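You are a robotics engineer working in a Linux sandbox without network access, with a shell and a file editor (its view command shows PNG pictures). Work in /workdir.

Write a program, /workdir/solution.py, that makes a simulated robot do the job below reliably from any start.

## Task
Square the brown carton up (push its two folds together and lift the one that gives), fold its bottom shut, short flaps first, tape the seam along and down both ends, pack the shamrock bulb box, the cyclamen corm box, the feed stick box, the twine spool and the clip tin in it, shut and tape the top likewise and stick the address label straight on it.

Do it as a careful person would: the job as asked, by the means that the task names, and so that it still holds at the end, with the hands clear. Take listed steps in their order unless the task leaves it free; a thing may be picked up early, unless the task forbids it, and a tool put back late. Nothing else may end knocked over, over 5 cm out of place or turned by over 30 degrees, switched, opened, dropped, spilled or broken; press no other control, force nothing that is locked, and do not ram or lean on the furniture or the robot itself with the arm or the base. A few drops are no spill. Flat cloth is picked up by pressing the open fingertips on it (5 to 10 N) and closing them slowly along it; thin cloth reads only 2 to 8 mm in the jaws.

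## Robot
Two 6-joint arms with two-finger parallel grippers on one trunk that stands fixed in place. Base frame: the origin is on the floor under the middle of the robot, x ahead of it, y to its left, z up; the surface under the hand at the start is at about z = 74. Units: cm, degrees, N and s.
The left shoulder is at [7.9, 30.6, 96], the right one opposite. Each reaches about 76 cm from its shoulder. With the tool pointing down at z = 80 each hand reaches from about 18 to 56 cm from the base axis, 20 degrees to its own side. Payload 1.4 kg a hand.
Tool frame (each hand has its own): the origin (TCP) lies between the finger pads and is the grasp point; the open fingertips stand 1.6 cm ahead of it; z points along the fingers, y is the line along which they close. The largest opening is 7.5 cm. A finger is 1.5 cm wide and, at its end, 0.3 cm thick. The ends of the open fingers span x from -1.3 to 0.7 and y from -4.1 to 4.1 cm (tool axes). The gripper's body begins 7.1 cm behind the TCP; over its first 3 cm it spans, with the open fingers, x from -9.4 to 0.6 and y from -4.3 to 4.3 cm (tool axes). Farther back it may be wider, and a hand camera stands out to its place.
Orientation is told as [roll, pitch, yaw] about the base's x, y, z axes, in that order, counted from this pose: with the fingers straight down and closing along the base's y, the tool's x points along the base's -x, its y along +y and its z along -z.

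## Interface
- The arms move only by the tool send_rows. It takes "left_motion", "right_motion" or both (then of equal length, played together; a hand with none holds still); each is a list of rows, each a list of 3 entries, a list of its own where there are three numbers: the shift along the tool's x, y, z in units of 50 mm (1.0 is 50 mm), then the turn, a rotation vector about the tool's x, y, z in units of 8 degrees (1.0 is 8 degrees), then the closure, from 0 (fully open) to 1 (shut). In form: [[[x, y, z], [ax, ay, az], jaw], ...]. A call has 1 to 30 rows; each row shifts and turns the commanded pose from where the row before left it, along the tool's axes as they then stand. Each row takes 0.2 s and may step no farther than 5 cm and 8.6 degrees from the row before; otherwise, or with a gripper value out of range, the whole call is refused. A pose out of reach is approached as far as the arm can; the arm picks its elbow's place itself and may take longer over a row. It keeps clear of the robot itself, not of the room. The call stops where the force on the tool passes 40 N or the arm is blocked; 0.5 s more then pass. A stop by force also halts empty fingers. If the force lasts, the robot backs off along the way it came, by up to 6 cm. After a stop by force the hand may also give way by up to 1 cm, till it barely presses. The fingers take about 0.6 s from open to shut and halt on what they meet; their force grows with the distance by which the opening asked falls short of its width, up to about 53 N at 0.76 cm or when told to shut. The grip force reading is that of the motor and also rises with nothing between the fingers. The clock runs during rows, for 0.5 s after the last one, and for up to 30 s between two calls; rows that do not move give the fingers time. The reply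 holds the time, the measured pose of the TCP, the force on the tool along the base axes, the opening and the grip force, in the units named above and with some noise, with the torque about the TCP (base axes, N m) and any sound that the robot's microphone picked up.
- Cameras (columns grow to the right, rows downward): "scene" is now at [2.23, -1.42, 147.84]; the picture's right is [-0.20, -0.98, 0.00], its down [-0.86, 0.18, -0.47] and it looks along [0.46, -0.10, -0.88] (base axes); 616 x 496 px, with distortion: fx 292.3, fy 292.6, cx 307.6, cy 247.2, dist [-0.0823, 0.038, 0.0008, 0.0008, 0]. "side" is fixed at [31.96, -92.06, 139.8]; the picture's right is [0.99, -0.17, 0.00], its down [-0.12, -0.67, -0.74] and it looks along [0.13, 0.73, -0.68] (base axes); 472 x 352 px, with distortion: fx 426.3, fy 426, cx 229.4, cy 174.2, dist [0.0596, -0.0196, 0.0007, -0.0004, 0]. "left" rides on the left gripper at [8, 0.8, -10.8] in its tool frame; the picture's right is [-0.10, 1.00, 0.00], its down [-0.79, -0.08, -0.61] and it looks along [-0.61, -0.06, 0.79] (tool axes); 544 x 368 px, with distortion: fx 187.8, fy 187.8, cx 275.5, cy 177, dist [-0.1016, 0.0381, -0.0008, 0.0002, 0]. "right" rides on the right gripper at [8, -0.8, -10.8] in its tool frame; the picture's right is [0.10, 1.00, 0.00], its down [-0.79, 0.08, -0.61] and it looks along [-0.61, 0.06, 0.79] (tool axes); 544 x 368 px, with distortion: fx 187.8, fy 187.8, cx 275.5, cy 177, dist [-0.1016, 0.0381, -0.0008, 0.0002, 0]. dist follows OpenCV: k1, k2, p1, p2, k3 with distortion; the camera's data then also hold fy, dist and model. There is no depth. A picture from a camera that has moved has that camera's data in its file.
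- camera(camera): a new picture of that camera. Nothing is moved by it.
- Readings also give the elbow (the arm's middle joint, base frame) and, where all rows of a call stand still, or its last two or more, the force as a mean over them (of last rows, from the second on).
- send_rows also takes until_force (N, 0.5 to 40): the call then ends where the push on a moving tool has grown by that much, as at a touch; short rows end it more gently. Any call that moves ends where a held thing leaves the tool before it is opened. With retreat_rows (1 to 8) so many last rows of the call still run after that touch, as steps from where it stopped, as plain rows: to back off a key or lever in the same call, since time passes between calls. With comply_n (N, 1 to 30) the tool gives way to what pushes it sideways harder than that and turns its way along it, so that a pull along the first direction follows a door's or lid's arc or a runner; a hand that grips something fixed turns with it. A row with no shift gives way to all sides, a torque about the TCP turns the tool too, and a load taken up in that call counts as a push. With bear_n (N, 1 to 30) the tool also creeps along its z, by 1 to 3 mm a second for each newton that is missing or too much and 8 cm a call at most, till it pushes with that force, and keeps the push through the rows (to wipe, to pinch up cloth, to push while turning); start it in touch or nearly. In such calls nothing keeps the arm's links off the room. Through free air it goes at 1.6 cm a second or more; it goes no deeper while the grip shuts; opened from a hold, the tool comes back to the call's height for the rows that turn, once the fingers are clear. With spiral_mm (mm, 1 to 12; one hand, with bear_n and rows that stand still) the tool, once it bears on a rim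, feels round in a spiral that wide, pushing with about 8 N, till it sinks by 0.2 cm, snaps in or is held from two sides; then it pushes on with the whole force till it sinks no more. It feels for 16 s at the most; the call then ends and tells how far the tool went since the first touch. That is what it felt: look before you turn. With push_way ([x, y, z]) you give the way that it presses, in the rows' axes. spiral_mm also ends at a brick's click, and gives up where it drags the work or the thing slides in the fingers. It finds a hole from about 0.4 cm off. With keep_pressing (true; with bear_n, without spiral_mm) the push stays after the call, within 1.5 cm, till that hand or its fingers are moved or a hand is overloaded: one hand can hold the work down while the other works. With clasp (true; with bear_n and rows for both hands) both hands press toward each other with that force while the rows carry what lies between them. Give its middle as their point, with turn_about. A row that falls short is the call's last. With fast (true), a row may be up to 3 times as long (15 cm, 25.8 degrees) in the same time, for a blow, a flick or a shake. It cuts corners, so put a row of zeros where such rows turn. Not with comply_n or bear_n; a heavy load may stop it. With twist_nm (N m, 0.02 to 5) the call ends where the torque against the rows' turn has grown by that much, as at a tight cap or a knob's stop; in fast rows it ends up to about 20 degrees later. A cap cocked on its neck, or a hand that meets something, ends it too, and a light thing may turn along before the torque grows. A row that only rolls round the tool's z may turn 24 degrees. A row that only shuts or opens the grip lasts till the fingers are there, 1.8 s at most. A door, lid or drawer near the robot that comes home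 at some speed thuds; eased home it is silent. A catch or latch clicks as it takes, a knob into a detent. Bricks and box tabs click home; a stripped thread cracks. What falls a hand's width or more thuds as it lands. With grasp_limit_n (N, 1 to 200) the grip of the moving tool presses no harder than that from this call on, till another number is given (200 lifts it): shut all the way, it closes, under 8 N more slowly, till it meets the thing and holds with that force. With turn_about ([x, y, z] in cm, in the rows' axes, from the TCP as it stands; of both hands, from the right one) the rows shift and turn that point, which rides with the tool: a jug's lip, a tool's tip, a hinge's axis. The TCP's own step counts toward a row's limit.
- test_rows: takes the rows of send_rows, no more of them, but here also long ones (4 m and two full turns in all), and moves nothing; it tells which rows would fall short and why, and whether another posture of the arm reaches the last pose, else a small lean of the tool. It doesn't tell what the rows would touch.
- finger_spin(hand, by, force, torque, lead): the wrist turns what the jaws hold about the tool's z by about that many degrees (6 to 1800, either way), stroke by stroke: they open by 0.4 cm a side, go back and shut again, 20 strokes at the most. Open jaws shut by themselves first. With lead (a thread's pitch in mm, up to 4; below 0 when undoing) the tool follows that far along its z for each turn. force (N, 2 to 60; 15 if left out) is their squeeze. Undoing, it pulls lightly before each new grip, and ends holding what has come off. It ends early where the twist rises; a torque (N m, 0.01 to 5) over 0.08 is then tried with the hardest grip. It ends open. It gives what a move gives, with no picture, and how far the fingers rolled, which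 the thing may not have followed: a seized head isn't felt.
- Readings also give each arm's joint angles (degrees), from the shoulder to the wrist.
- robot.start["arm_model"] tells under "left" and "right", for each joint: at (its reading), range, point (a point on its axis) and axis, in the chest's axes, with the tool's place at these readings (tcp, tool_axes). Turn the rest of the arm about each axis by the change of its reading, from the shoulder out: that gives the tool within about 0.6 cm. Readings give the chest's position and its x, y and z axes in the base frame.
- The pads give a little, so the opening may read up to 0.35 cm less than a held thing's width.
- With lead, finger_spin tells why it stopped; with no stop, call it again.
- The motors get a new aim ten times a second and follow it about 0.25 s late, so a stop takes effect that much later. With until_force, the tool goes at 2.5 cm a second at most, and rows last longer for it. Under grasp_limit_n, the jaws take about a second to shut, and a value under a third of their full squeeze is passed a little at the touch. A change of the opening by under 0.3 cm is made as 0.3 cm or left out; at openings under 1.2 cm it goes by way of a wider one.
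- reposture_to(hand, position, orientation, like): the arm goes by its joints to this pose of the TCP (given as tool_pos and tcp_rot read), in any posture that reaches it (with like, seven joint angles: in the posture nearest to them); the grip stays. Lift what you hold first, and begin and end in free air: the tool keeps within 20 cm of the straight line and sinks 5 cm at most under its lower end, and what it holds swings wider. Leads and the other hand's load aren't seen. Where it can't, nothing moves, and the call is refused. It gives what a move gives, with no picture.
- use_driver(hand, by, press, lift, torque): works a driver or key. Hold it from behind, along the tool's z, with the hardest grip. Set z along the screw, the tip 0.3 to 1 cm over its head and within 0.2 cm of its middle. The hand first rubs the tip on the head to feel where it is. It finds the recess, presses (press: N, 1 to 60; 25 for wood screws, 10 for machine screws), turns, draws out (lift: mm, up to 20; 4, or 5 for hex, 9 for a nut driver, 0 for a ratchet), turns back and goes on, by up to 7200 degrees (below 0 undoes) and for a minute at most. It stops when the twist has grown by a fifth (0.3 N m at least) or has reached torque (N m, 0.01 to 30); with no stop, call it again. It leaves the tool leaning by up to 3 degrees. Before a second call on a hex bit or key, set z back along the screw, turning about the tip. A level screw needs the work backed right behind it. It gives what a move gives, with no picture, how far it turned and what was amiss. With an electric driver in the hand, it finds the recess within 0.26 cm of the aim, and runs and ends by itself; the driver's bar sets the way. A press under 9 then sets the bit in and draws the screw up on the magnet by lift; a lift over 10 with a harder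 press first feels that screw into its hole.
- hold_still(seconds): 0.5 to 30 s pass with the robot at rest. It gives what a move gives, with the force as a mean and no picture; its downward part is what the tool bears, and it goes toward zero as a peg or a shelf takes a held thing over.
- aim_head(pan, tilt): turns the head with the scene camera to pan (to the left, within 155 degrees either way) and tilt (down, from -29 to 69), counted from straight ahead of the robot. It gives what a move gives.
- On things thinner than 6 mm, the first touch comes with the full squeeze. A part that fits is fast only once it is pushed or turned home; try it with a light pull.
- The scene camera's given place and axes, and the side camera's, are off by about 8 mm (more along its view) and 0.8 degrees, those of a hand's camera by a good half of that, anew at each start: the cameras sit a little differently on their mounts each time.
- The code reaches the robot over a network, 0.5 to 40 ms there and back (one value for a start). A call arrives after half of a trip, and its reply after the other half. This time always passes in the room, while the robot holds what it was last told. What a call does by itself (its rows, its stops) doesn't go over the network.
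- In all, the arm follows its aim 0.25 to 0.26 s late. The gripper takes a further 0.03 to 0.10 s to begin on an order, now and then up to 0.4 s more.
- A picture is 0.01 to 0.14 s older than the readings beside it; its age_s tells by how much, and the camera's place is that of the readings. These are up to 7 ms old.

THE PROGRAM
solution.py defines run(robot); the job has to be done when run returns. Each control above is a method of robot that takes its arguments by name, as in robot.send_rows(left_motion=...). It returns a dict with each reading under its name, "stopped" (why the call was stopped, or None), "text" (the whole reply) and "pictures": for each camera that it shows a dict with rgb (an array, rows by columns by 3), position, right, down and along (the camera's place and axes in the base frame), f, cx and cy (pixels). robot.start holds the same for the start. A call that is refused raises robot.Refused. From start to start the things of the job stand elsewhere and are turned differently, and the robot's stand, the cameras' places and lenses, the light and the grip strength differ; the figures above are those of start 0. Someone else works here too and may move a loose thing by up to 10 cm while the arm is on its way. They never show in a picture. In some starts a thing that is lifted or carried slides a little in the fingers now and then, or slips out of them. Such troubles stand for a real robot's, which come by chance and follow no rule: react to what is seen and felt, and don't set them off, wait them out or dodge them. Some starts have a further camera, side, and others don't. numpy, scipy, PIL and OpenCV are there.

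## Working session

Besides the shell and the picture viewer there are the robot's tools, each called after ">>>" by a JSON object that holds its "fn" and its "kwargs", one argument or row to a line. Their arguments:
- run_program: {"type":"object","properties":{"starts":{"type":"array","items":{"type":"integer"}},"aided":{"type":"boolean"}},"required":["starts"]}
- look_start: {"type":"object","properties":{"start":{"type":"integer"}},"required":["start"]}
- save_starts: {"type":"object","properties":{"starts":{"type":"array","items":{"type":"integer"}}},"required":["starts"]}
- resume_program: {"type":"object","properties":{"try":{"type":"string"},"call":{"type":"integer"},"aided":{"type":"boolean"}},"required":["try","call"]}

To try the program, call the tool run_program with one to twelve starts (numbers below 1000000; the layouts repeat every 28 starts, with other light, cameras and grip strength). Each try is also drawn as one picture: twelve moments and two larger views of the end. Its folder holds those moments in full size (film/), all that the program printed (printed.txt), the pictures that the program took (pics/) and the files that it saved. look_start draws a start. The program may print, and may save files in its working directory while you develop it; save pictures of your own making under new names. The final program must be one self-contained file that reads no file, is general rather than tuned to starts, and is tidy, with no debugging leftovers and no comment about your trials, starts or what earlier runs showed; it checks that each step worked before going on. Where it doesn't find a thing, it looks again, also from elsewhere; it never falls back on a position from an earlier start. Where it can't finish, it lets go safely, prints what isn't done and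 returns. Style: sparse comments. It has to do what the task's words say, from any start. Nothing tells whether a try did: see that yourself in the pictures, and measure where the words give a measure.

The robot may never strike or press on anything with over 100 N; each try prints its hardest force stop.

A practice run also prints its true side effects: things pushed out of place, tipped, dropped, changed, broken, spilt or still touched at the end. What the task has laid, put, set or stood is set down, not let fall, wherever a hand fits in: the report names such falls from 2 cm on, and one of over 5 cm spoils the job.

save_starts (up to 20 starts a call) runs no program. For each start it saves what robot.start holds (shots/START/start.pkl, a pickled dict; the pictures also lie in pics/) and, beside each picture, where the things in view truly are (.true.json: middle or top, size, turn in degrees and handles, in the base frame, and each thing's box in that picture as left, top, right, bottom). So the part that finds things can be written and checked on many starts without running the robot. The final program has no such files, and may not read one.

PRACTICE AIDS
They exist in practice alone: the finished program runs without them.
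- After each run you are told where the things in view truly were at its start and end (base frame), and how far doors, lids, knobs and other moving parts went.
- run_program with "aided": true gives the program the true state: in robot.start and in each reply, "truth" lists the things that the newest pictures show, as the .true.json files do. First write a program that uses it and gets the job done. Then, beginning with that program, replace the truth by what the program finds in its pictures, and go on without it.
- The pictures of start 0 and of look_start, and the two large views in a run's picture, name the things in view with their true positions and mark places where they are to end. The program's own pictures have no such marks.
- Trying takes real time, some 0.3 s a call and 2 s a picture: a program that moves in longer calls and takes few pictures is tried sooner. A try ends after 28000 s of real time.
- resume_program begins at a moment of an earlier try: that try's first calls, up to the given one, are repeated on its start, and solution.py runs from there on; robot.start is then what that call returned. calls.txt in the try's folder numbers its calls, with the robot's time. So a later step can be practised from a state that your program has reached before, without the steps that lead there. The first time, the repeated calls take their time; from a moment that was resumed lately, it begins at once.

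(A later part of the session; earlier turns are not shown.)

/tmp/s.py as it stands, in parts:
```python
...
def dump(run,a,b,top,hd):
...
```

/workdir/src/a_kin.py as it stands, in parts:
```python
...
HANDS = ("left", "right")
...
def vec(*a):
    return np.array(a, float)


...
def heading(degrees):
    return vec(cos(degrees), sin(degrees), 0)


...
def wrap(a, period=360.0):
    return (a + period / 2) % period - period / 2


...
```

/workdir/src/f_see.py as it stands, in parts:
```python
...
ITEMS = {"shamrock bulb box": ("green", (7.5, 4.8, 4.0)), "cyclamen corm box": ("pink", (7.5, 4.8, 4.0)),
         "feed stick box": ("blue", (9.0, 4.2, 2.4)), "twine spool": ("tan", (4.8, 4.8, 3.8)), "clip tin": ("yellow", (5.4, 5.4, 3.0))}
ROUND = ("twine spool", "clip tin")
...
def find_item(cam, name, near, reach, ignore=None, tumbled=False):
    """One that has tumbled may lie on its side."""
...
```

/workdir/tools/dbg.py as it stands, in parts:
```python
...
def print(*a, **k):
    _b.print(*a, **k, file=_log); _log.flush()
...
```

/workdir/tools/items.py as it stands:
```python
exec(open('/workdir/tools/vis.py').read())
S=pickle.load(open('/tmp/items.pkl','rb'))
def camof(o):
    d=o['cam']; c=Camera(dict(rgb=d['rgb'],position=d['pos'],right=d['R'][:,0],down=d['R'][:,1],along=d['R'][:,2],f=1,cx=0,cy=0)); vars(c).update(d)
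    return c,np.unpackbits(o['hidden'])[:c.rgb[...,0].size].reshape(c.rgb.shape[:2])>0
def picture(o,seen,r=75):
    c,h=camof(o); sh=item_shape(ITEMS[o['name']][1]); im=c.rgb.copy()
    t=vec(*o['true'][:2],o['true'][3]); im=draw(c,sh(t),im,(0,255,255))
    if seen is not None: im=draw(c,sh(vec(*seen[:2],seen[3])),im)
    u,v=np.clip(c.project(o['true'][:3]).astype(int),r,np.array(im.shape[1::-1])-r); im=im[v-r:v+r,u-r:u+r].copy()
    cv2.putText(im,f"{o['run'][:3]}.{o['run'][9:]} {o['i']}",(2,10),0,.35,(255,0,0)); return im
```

View /workdir/v/a.png

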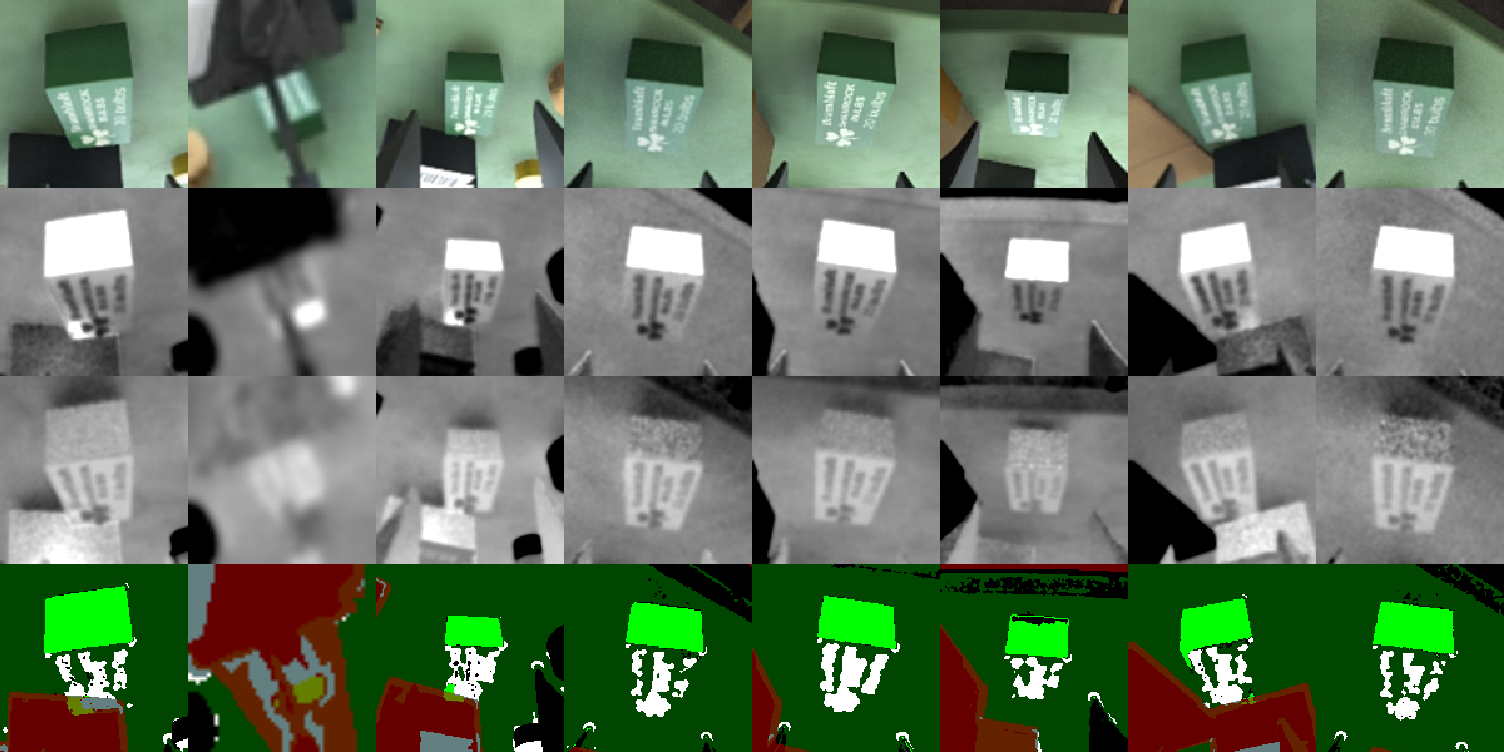

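```bash
cd /workdir; cat > /tmp/v4.py <<'E'
exec(open('/workdir/tools/items.py').read())
from multiprocessing import Pool
def one(k):
    o=S[k]; c,h=camof(o); rng=np.random.default_rng(k); out=[]
    for far in (0.7,8):
        near=o['true'][:3]+heading(rng.uniform(0,360))*far
        it=find_item(c,o['name'],near,12,h,False)
        out.append(None if it is None else vec(*it.middle,it.yaw))
    return out
sel=[k for k,o in enumerate(S) if o['tilt']<5 and (len(sys.argv)<2 or sys.argv[1] in o['name'])]
with Pool(2) as p: res=dict(zip(sel,p.map(one,sel)))
pickle.dump(res,open('/tmp/res.pkl','wb'))
for name in ITEMS:
  for hand in (0,1):
    for j in (0,1):
      R=[(S[k],res[k][j]) for k in sel if S[k]['name']==name and (S[k]['cam']['name'] in HANDS)==hand]
      if not R: continue
      e=np.array([np.linalg.norm((s-o['true'])[:2]) for o,s in R if s is not None]); a=np.array([abs(wrap(s[3]-o['true'][3],180)) for o,s in R if s is not None])*(name not in ROUND)
      print(name[:8],'hand ' if hand else 'scene',j,len(R),'lost',len(R)-len(e),np.percentile(e,[50,90,100]).round(2),np.percentile(a,[50,90,100]).round(0),' '.join(f"{o['run'][:3]}.{o['run'][9:]}/{o['i']}{'L' if s is None else ''}" for o,s in R if s is None or np.linalg.norm((s-o['true'])[:2])>1.4)[:150])
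E
export OMP_NUM_THREADS=1 OPENBLAS_NUM_THREADS=1; nproc; time python3 /tmp/v4.py
```

```text
1
shamrock scene 0 70 lost 3 [0.26 0.34 0.51] [1. 3. 7.] 108.21/65L 108.21/76L 108.21/87L
shamrock scene 1 70 lost 3 [0.24 0.37 0.54] [1. 3. 8.] 108.21/65L 108.21/76L 108.21/87L
shamrock hand  0 89 lost 7 [0.27 1.12 7.55] [ 1.  4. 28.] 108.21/60L 108.21/64 108.21/73L 108.21/84 108.21/95 111.13/313L 111.19/323 111.19/330L 111.2/388 111.27/69L 111.27/73L 111.5/491L 111.5/498
shamrock hand  1 89 lost 5 [0.26 0.83 6.02] [ 1.  5. 20.] 104.11/51 104.8/383L 108.21/62 108.21/73L 108.21/95L 111.13/313 111.19/323L 111.2/390L
cyclamen scene 0 75 lost 1 [0.1  0.21 0.33] [1. 1. 3.] 108.16/58L
cyclamen scene 1 75 lost 1 [0.11 0.21 0.32] [1. 1. 3.] 108.16/58L
cyclamen hand  0 91 lost 1 [0.28 0.84 1.28] [0. 2. 5.] 108.16/57L
cyclamen hand  1 91 lost 0 [0.28 0.82 1.62] [0. 2. 5.] 104.17/384 111.23/298
feed sti scene 0 66 lost 0 [0.09 0.26 0.41] [1. 3. 7.] 
feed sti scene 1 66 lost 0 [0.09 0.27 0.46] [1. 3. 4.] 
feed sti hand  0 88 lost 0 [0.26 0.71 2.55] [0. 1. 3.] 104.17/295 111.23/309 111.5/423
feed sti hand  1 88 lost 0 [0.27 0.72 2.57] [0. 1. 3.] 104.17/295 104.17/303 111.2/362 111.5/423
twine sp scene 0 68 lost 0 [0.09 0.24 0.36] [0. 0. 0.] 
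twine sp scene 1 68 lost 0 [0.09 0.24 0.35] [0. 0. 0.] 
twine sp hand  0 63 lost 0 [0.33 0.71 1.02] [0. 0. 0.] 
twine sp hand  1 63 lost 0 [0.34 0.78 1.14] [0. 0. 0.] 
clip tin scene 0 65 lost 0 [0.13 0.36 0.38] [0. 0. 0.] 
clip tin scene 1 65 lost 0 [0.14 0.36 0.38] [0. 0. 0.] 
clip tin hand  0 71 lost 0 [0.28 0.57 1.28] [0. 0. 0.] 
clip tin hand  1 71 lost 0 [0.31 0.56 1.28] [0. 0. 0.] 
real	0m25.626s
user	0m45.974s
sys	0m3.987s
```

```bash
cd /workdir && wc -l src/*.py && cat src/m_job.py
```

```text
   144 src/a_kin.py
   245 src/b_rig.py
    46 src/c_shape.py
   148 src/d_plan.py
   118 src/e_things.py
   379 src/f_see.py
   163 src/g_eyes.py
   266 src/h_square.py
   134 src/i_fold.py
   204 src/j_tape.py
   213 src/k_pack.py
    87 src/l_label.py
   209 src/m_job.py
  2356 total


PACK_WAY = -80


def zone(spot, way, s, t, length, width):
    axes = turn(Z, way)
    return Box(vec(*spot[:2], TABLE) + axes @ vec(s, t, 0), axes, (length, width, 60))


def tape_way(spot):
    """The gun has to pass the left arm, so the seam points nearly at that shoulder."""
    return bearing(vec(*spot, 0) - shoulder("left")) + np.interp(spot[1], (-32, -24), (1, 4))


def fold_way(spot):
    """The right fingers still stand square enough to the end wall to hold the limp tube."""
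    return np.interp(spot[1], (-28, -24, -19), (-93, -85, PACK_WAY))


def roll_way(spot):
    """Both hands can stand square to the end walls."""
    return -92 + 0.9 * min(spot[1] + 19, 0)


def work_zones(spot):
    return [zone(spot, way, 0, 0, 24.7, 18) for way in (fold_way(spot), tape_way(spot))]


def roll_zones(spot):
    return [zone(spot, roll_way(spot), 0, 0, 24.7, 27.6)]


def packing_zones(spot):
    return [zone(spot, PACK_WAY, 0, 0, 24.7, 18), zone(spot + vec(2, 0), roll_way(spot), 0, 0, 24.7, 18)]


class Job(Labeller):
    def __init__(self, robot):
        super().__init__(robot)
        self.zones, self.unfound = [], {}

    def prepare(self):
        self.survey()
        boxes, front = self.room.boxes, self.table[0]
        points = np.vstack([edge_points(boxes[key].corners()[[0, 2, 6, 4]], True) for key in ("feeder", "feeder label")])

        def beside_feeder(x, zones):
            return next(vec(x, y) for y in np.arange(-17, -90, -1) if min(z.distance(points).min() for z in zones((x, y))) > 3.5)

        self.roll_spot = beside_feeder(max(44, front + 17), roll_zones)
        self.spot = beside_feeder(max(43.5, front + 10), work_zones)
        if self.spot[1] < -24:
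            self.spot = beside_feeder(max(41, front + 10), work_zones)
        self.pack_spot = beside_feeder(max(41, front + 8), lambda spot: packing_zones(spot) + [zone(spot, -90, -18, 0, 13, 8)])
        self.zones = roll_zones(self.roll_spot) + work_zones(self.spot) + packing_zones(self.pack_spot)
        self.parking = self.parking_place(self.zones + [boxes["poster"]])

    def open_up(self):
        for attempt in range(8):
            if self.carton.shear > 72:
                return
            flat = self.opening_place(7 + 3 * attempt)
            foot, way = flat.wall(0)[0], bearing(flat.axes[:, 0])
            swept = swept_zones([pose[:2] for pose in self.bracing(flat, skip=("item",))[0]], 0)
            self.clear(self.zones + swept + [zone(foot, way, 8.5, 0, 40, 26)])
            if flat is self.carton:
                self.square()
            else:
                self.slide(flat)
        raise Failed("the carton does not open")

    def landing_cost(self, roll, spot):
        _, poses, opening, cost = self.clasp_plan(spot, roll_way(spot), roll, 2)
        return cost + 0.2 * np.linalg.norm(spot - self.pack_spot) + 4 * len(self.in_the_way(swept_zones(poses["left"], opening), 0.8))

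    def stand(self, stance):
        """Rolls the carton a quarter turn at a time, well away from the table's edge."""
        for _ in range(5):
            if self.carton.stance == stance:
                return
            self.bring(self.roll_spot, roll_way(self.roll_spot), 3)
            roll = max((90, -90), key=lambda a: self.carton.rolled(a).axes[:, 2] @ (Z * stance + X * 0.5))
            spot = self.roll_spot
            if self.carton.rolled(roll).stance == UPRIGHT:
                spots = [self.pack_spot + (dx, dy) for dy in (0, -5, -10) for dx in (2, 5) if self.pack_spot[1] + dy > -33]
                spot = min(spots, key=partial(self.landing_cost, roll))
            self.carry(spot, roll_way(spot), roll, 2)
        raise Failed("the carton was not turned")

    def set_up(self, stance, within=2.0):
        self.stand(stance)
        self.bring(*((self.pack_spot, PACK_WAY) if stance == UPRIGHT else (self.spot, fold_way(self.spot))), within)

    def fold_flaps(self, stance, peak):
        for fold in (partial(self.fold_short, peak), self.fold_near):
            self.set_up(stance, 3.5)
            fold()

    def tape_seam(self, stance):
        if stance not in self.taped:
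            self.stand(stance)
            self.move_gun(self.parking)
            self.bring(self.spot, tape_way(self.spot), 1.5)
            (self.hold_down if stance in self.tacked else self.hold_shut)()
            if not any(self.take_gun(WORK_GRIP) for _ in range(2)):
                raise Failed("the tape gun was not at its place")
            self.tape()
            self.lay_gun(self.parking)
        self.see_carton()

    def return_gun(self):
        nearer = vec(*unit(shoulder("right")[:2] - self.home[:2]) * 1.8, 0)
        self.move_gun(self.home, *(self.home + nearer + Z * angle for angle in (0, -17, 17)))
        self.rest("right")

    def steps(self):
        def closing(end, stance, peak):
            return [(f"folding the {end} flaps", partial(self.fold_flaps, stance, peak)),
                    (f"shutting and taping the {end}", partial(self.tape_seam, stance))]

        return [("finding the things", self.prepare), ("squaring the carton", self.open_up),
                ("standing the carton up", partial(self.set_up, BOTTOM_UP)), *closing("bottom", BOTTOM_UP, 130),
                ("turning the carton over", partial(self.set_up, UPRIGHT)), ("packing", self.pack), *closing("top", UPRIGHT, 126),
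                ("putting the tape gun back", self.return_gun), ("sticking the label on", self.label)]

    def let_go(self):
        """Stops all pressing, sets down what is held and takes the hands away."""
        rig = self.rig
        for hand in HANDS:
            if self.slipped(hand):
                self.unfound[self.loads[hand][0]] = rig.pose(hand)[0]
                self.unload(hand)
            rig.sync(hand)
        rig.follow({hand: [()] for hand in HANDS})
        for hand in set(HANDS) - set(self.loads):
            p, R, jaw, _ = rig.goal[hand]
            if jaw == 1 and rig.opening(hand) > 0.12:
                rig.move(hand, jaw=jaw_for(rig.opening(hand) + 1.5))
                rig.move(hand, p - R[:, 2] * 4.5, step=1)
            elif p[2] < TABLE + 16:
                rig.move(hand, p + Z * 2.5 - R[:, 2] * 1.5, step=1)
        if self.carton:
            carton = self.carton
            if carton.stance and carton.stance not in self.tacked:
                self.carton = carton.folded(dict(enumerate(np.minimum(carton.flaps[carton.upper], (45, 80, 45, 80)))))
            with suppress(Failed):
                self.find_carton()
        for _, _, put_back in list(self.loads.values()):
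            if put_back:
                put_back()
        self.rest(*sorted(HANDS, key=lambda hand: -rig.goal[hand][0][2]))

    def find_carton(self):
        """In whatever way it may have come to lie."""
        carton = self.carton
        if carton.limp and carton.stance == LYING:
            self.see_tube(carton, (carton.shear, 2, 25, 55, 88))
        else:
            folds = [(0, 0, 0, 0)] + [(a, 80, b, 80) for a, b in product((0, 32, 53), repeat=2)]
            sprung = [carton.folded(dict(enumerate(angles))) for angles in folds if carton.stance and carton.stance not in self.tacked]
            self.see_carton(*(carton.rolled(angle) for angle in (0, 90, -90)), *sprung, reach=8)

    def recover(self):
        self.let_go()
        if not self.zones:
            return
        self.rest(*HANDS, poses=ASIDE)
        self.find_carton()
        cam = self.rig.look("scene")
        self.see_gun(cam, self.gun, 15)
        for name, item in list(self.items.items()):
            if name not in self.packed and name not in self.unfound:
                self.see_item(name, cam, item.middle, 12)
        for name, place in list(self.unfound.items()):
            self.find_fallen(name, place, cam)
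            del self.unfound[name]

    def find_fallen(self, name, place, cam):
        if name == "tape gun":
            self.seek(name, self.see_gun, vec(*place[:2], 0), 30, cam)
        elif name in ITEMS:
            self.tumbled.add(name)
            inside = np.abs((place - self.carton.middle) @ self.carton.axes[:, :2]) < (LONG / 2 + 2, WIDE / 2 + 2)
            if self.carton.stance == UPRIGHT and inside.all() and not self.see_item(name, cam, place, 30):
                self.packed[name] = slots_for(self.items[name], [slot for slot in SLOTS if slot not in self.packed.values()])[0]
            else:
                self.seek(name, partial(self.see_item, name), place, 30, cam)

    def attempt(self, name, step):
        for tries in range(8):
            try:
                if tries:
                    self.recover()
                step()
                return True
            except Exception as trouble:
                print(f"Trouble in {name}: {trouble}.")
        with suppress(Exception):
            self.let_go()
        return False


def run(robot):
    job = Job(robot)
    steps = job.steps()
    while steps and job.attempt(*steps[0]):
        steps.pop(0)
    print("Not done: " + "; ".join(name for name, _ in steps) + "." if steps else "The parcel is packed, taped and labelled.")
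```

```bash
cd /workdir && cat src/b_rig.py
```

```text
class Failed(Exception):
    pass


# Ranges of log(green / red), log(green / blue) and log brightness, counted from the table's colour.
COLOURS = {
    "table": ((-0.12, 0.11), (-0.15, 0.15), (-1.6, 0.45)),
    "green": ((0.12, 1.0), (-0.08, 0.7), (-2.0, 0.6)),
    "pink": ((-1.5, -0.38), (-1.2, -0.27), (-1.5, 1.0)),
    "blue": ((-0.14, 0.8), (-1.3, -0.32), (-2.0, 0.8)),
    "yellow": ((-0.4, -0.1), (0.25, 2.0), (-1.2, 0.9)),
    "tan": ((-0.58, -0.3), (0.0, 0.36), (-1.0, 0.7)),
    "white": ((-0.36, -0.12), (-0.34, -0.03), (0.15, 1.2)),
    "grey": ((-0.36, -0.05), (-0.5, -0.14), (-3.0, 1.2)),
    "card": ((-0.62, -0.24), (-0.08, 0.42), (-1.3, 0.6)),
    "tape": ((-1.2, -0.45), (0.42, 2.0), (-1.6, 0.5)),
    "red": ((-3.0, -0.85), (-0.6, 0.3), (-2.0, 0.5)),
    "warm": ((-3.0, -0.4), (-0.7, 2.0), (-2.0, 1.0)),
}


class Camera:
    def __init__(self, data):
        self.rgb = np.ascontiguousarray(data["rgb"])
        self.pos = np.array(data["position"], float)
        axes = np.column_stack([data["right"], data["down"], data["along"]])
        self.R = Rotation.from_matrix(axes).as_matrix()
        self.K = np.array([[data["f"], 0, data["cx"]], [0, data.get("fy", data["f"]), data["cy"]], [0, 0, 1]])
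        self.dist = np.array(data.get("dist", np.zeros(5)), float)
        self.smooth = cv2.GaussianBlur(self.rgb.astype(np.float32), (0, 0), 0.7) + 4
        red, green, blue = cv2.split(np.log(self.smooth))
        tone = np.dstack([green - red, green - blue, (red + green + blue) / 3])
        table = np.float32((0.23, 0.21, 4.9))
        for wide in ((0.14, 0.26, 1), (0.11, 0.12, 1), (0.1, 0.1, 1)):
            like = tone[(np.abs(tone - table) < wide).all(-1)]
            table = np.median(like, 0) if len(like) > 3000 else table
        self.tone = tone - table

    def mask(self, *colours):
        return np.any([self.printed() if name == "print" else cv2.inRange(self.tone, *zip(*COLOURS[name])) for name in colours], 0)

    def printed(self):
        """Fine white print on green, which blurs to the table's colour."""
        light, table = self.tone[..., 2], self.mask("table")
        grain = cv2.GaussianBlur(np.abs(light - cv2.medianBlur(light, 5)), (0, 0), 1.5)
        return table & (light > -0.25) & (grain > 0.012 + 1.5 * np.median(grain[table]))

    def project(self, points):
        c = (np.asarray(points, float) - self.pos) @ self.R
        depth = np.maximum(c[..., 2], 1e-3)
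        x, y = np.clip(c[..., 0] / depth, -4, 4), np.clip(c[..., 1] / depth, -4, 4)
        k1, k2, p1, p2, k3 = self.dist
        r2 = x * x + y * y
        k = np.polyval([k3, k2, k1, 1], np.minimum(r2, 4))
        u = x * k + 2 * p1 * x * y + p2 * (r2 + 2 * x * x)
        v = y * k + p1 * (r2 + 2 * y * y) + 2 * p2 * x * y
        return np.stack([u * self.K[0, 0] + self.K[0, 2], v * self.K[1, 1] + self.K[1, 2]], -1)

    def rays(self, pixels):
        px = np.asarray(pixels, float)
        stop = (cv2.TERM_CRITERIA_COUNT, 20, 0)
        xy = cv2.undistortPointsIter(px.reshape(-1, 1, 2), self.K, self.dist, None, None, stop).reshape(px.shape)
        return np.concatenate([xy, np.ones(px.shape[:-1] + (1,))], -1) @ self.R.T

    def on_plane(self, pixels, point, normal=Z):
        if np.ndim(point) == 0:
            point = Z * point
        d = self.rays(pixels)
        return self.pos + d * (((point - self.pos) @ normal) / (d @ normal))[..., None]

    def cast(self, points, z):
        """Where the points appear on a level plane."""
        d = points - self.pos
        return self.pos + d * ((z - self.pos[2]) / np.minimum(d[..., 2:], -0.5))


GIVE = np.degrees(1 / vec(80, 80, 80, 10, 10, 10))
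SCATTER = np.diag(vec(0.22, 0.22, 0.22, 0.38, 0.38, 0.38) ** 2)
NO_PUSH = (np.zeros(3), np.zeros(3))


class Arm:
    """One arm's errors (joint zeros, base shift, camera mount) and the load that bends it."""

    def __init__(self, hand):
        self.hand = hand
        self.errors = np.zeros(15)
        self.weight = NO_PUSH

    def true_pose(self, p, R, errors=None):
        errors = self.errors if errors is None else errors
        _, _, p, R = chain(self.hand, solve_arm(self.hand, p, R)[0] + errors[:6])
        return p + errors[6:9], R

    def joints(self, p, R):
        return solve_arm(self.hand, p - self.errors[6:9], R)[0]

    def command(self, p, R, push):
        """The pose to ask for so that the tool comes to p, R, pushing with (force, point in the tool)."""
        q = self.joints(p, R)
        torque = np.zeros(6)
        for force, point in (self.weight, (-push[0], push[1])):
            torque += joint_torques(self.hand, q, p - self.errors[6:9] + R @ point, force)
        return chain(self.hand, q - self.errors[:6] - GIVE * torque)[2:]

    def reach(self, p, R, push=NO_PUSH):
        """How many degrees the nearest joint stays from its limit."""
        plain = margin(self.hand, p - self.errors[6:9], R)
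        return plain if plain < -5 else min(plain + 6, margin(self.hand, *self.command(p, R, push)))


class Rig:
    """Turns way points in true coordinates into rows."""

    def __init__(self, robot):
        self.robot = robot
        self.last = robot.start
        self.arms = {h: Arm(h) for h in HANDS}
        self.head_error = np.zeros(6)
        self.heard = ""
        self.cmd = {h: self.reading(h) for h in HANDS}
        self.doubts = {h: (self.cmd[h][0], 0 * SCATTER) for h in HANDS}
        self.goal = {}
        for h in HANDS:
            self.sync(h, 0.0)

    def sync(self, hand, jaw=None):
        self.goal[hand] = [*self.pose(hand), self.goal[hand][2] if jaw is None else jaw, NO_PUSH]

    def settle(self, hand):
        """Near its limits the robot changes its aim, at times without saying so. A Kalman filter follows that from rests in free air."""
        if self.arms[hand].weight[0].any():
            return
        (p0, R0), (p, R), (at, doubt) = self.cmd[hand], self.reading(hand), self.doubts[hand]
        lever = np.eye(6)
        lever[:3, 3:] = np.radians(np.cross(np.eye(3), p - at)).T
        doubt, miss = lever @ doubt @ lever.T + 0.025 * SCATTER, np.r_[p - p0, rotvec(R @ R0.T)]
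        if miss @ np.linalg.solve(doubt + SCATTER, miss) > 22:
            doubt = doubt + 25 * SCATTER
        gain = doubt @ np.linalg.inv(doubt + SCATTER)
        self.cmd[hand] = p0 + gain[:3] @ miss, from_rotvec(gain[3:] @ miss) @ R0
        self.doubts[hand] = p, doubt - gain @ doubt

    def reading(self, hand):
        return np.array(self.last[hand + "_tool_pos"], float), rpy(*self.last[hand + "_tcp_rot"])

    def pose(self, hand):
        return self.arms[hand].true_pose(*self.reading(hand))

    def opening(self, hand):
        return self.last[hand + "_opening"]

    def force(self, hand):
        return np.array(self.last.get(hand + "_mean force", self.last[hand + "_ft_force"]), float)

    def look(self, name):
        cam = Camera(self.robot.camera(camera=name)["pictures"][name])
        cam.name, cam.given = name, (cam.pos, cam.R)
        if name in HANDS:
            cam.reading, cam.opening = self.reading(name), self.opening(name)
        return self.place(cam)

    def place(self, cam, errors=None):
        pos, R = cam.given
        if cam.name in HANDS:
            errors = self.arms[cam.name].errors if errors is None else errors
            p0, R0 = cam.reading
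            p1, R1 = self.arms[cam.name].true_pose(p0, R0, errors)
            cam.pos = p1 + R1 @ (R0.T @ (pos - p0) + errors[12:])
            cam.R = R1 @ from_rotvec(errors[9:12]) @ R0.T @ R
        elif cam.name == "scene":
            errors = self.head_error if errors is None else errors
            cam.pos, cam.R = pos + R @ errors[3:], R @ from_rotvec(errors[:3])
        return cam

    def wait(self, seconds):
        self.last = self.robot.hold_still(seconds=seconds)

    def head(self, pan, tilt):
        self.last = self.robot.aim_head(pan=float(pan), tilt=float(tilt))

    def follow(self, paths, step=3.0, spin=7.0, **options):
        """paths: for each hand a list of (position, axes, jaw, push); None keeps the value before."""
        now = {h: self.goal[h] for h in paths}
        tracks = {h: [] for h in paths}
        for i in range(max(map(len, paths.values()))):
            goal, count = {}, 1
            for h, path in paths.items():
                given = (tuple(path[i]) if i < len(path) else ()) + (None,) * 4
                goal[h] = [now[h][k] if given[k] is None else given[k] for k in range(4)]
                far = max(np.linalg.norm(goal[h][0] - now[h][0]), np.linalg.norm(goal[h][0] - now[h][0] + 0.4 * (goal[h][3][0] - now[h][3][0]))) / step
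                round_ = np.linalg.norm(rotvec(now[h][1].T @ goal[h][1])) / spin
                count = max(count, int(np.ceil(max(far, round_) - 1e-6)))
            for h in paths:
                (p0, R0, _, f0), (p1, R1, jaw, f1) = now[h], goal[h]
                twist = rotvec(R0.T @ R1)
                for s in np.arange(1, count + 1) / count:
                    push = (f0[0] + (f1[0] - f0[0]) * s, f1[1] if f1[0].any() else f0[1])
                    tracks[h].append([p0 + (p1 - p0) * s, R0 @ from_rotvec(twist * s), jaw, push])
                now[h] = goal[h]
        return self.play(tracks, options)

    def play(self, tracks, options):
        """Gives False where the arms were stopped, or fell well short of a pose."""
        rows, stations = {h: [] for h in tracks}, []
        at = {h: self.cmd[h] for h in tracks}
        length = len(next(iter(tracks.values())))
        for i in range(length):
            to = {h: reachable(h, *self.arms[h].command(t[i][0], t[i][1], t[i][3]), t[i][3][1]) for h, t in tracks.items()}
            shift, twist = {h: to[h][0] - at[h][0] for h in tracks}, {h: rotvec(at[h][1].T @ to[h][1]) for h in tracks}
            count = int(max(max(np.linalg.norm(shift[h]) / 4.9, np.linalg.norm(twist[h]) / 8.4) for h in tracks)) + 1
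            for _ in range(count):
                for h, (p, R) in at.items():
                    rows[h].append([(R.T @ shift[h] / count / 5).tolist(), (twist[h] / count / 8).tolist(), float(tracks[h][i][2])])
                at = {h: (p + shift[h] / count, R @ from_rotvec(twist[h] / count)) for h, (p, R) in at.items()}
                stations.append((i, at))
            at = to
        chunk = int(np.ceil(len(stations) / np.ceil(len(stations) / 30)))
        for i in range(0, len(stations), chunk):
            self.last = self.robot.send_rows(**{h + "_motion": r[i:i + chunk] for h, r in rows.items()}, **options)
            self.heard += self.last.get("heard", "")
            if self.last["stopped"] or "out of reach" in self.last["text"]:
                short = re.search(r"row (\d+): [^;]*; short by ([\d.]+) cm and ([\d.]+) degrees", self.last["text"])
                row, far, askew = map(float, short.groups()) if short and not self.last["stopped"] else (1, np.inf, np.inf)
                done, asked = stations[i + int(row) - 1]
                for h in HANDS if self.last["stopped"] else tracks:
                    p, R = self.reading(h)
                    pressing = h in asked and np.linalg.norm(asked[h][0] - p) > far + 0.7
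                    self.cmd[h], self.doubts[h] = asked[h] if pressing else (p, R), (p, 10 * SCATTER)
                for h in tracks:
                    self.sync(h, rows[h][i:i + chunk][-1][2])
                if far > 2.5 or askew > 10:
                    return False
                return self.play({h: t[done + 1:] for h, t in tracks.items()}, options) if done + 1 < length else self.arrive(tracks)
        self.cmd.update(at)
        return self.arrive(tracks)

    def arrive(self, tracks):
        self.goal.update({h: track[-1] for h, track in tracks.items()})
        return True

    def move(self, hand, p=None, R=None, jaw=None, push=None, **options):
        return self.follow({hand: [(p, R, jaw, push)]}, **options)
```

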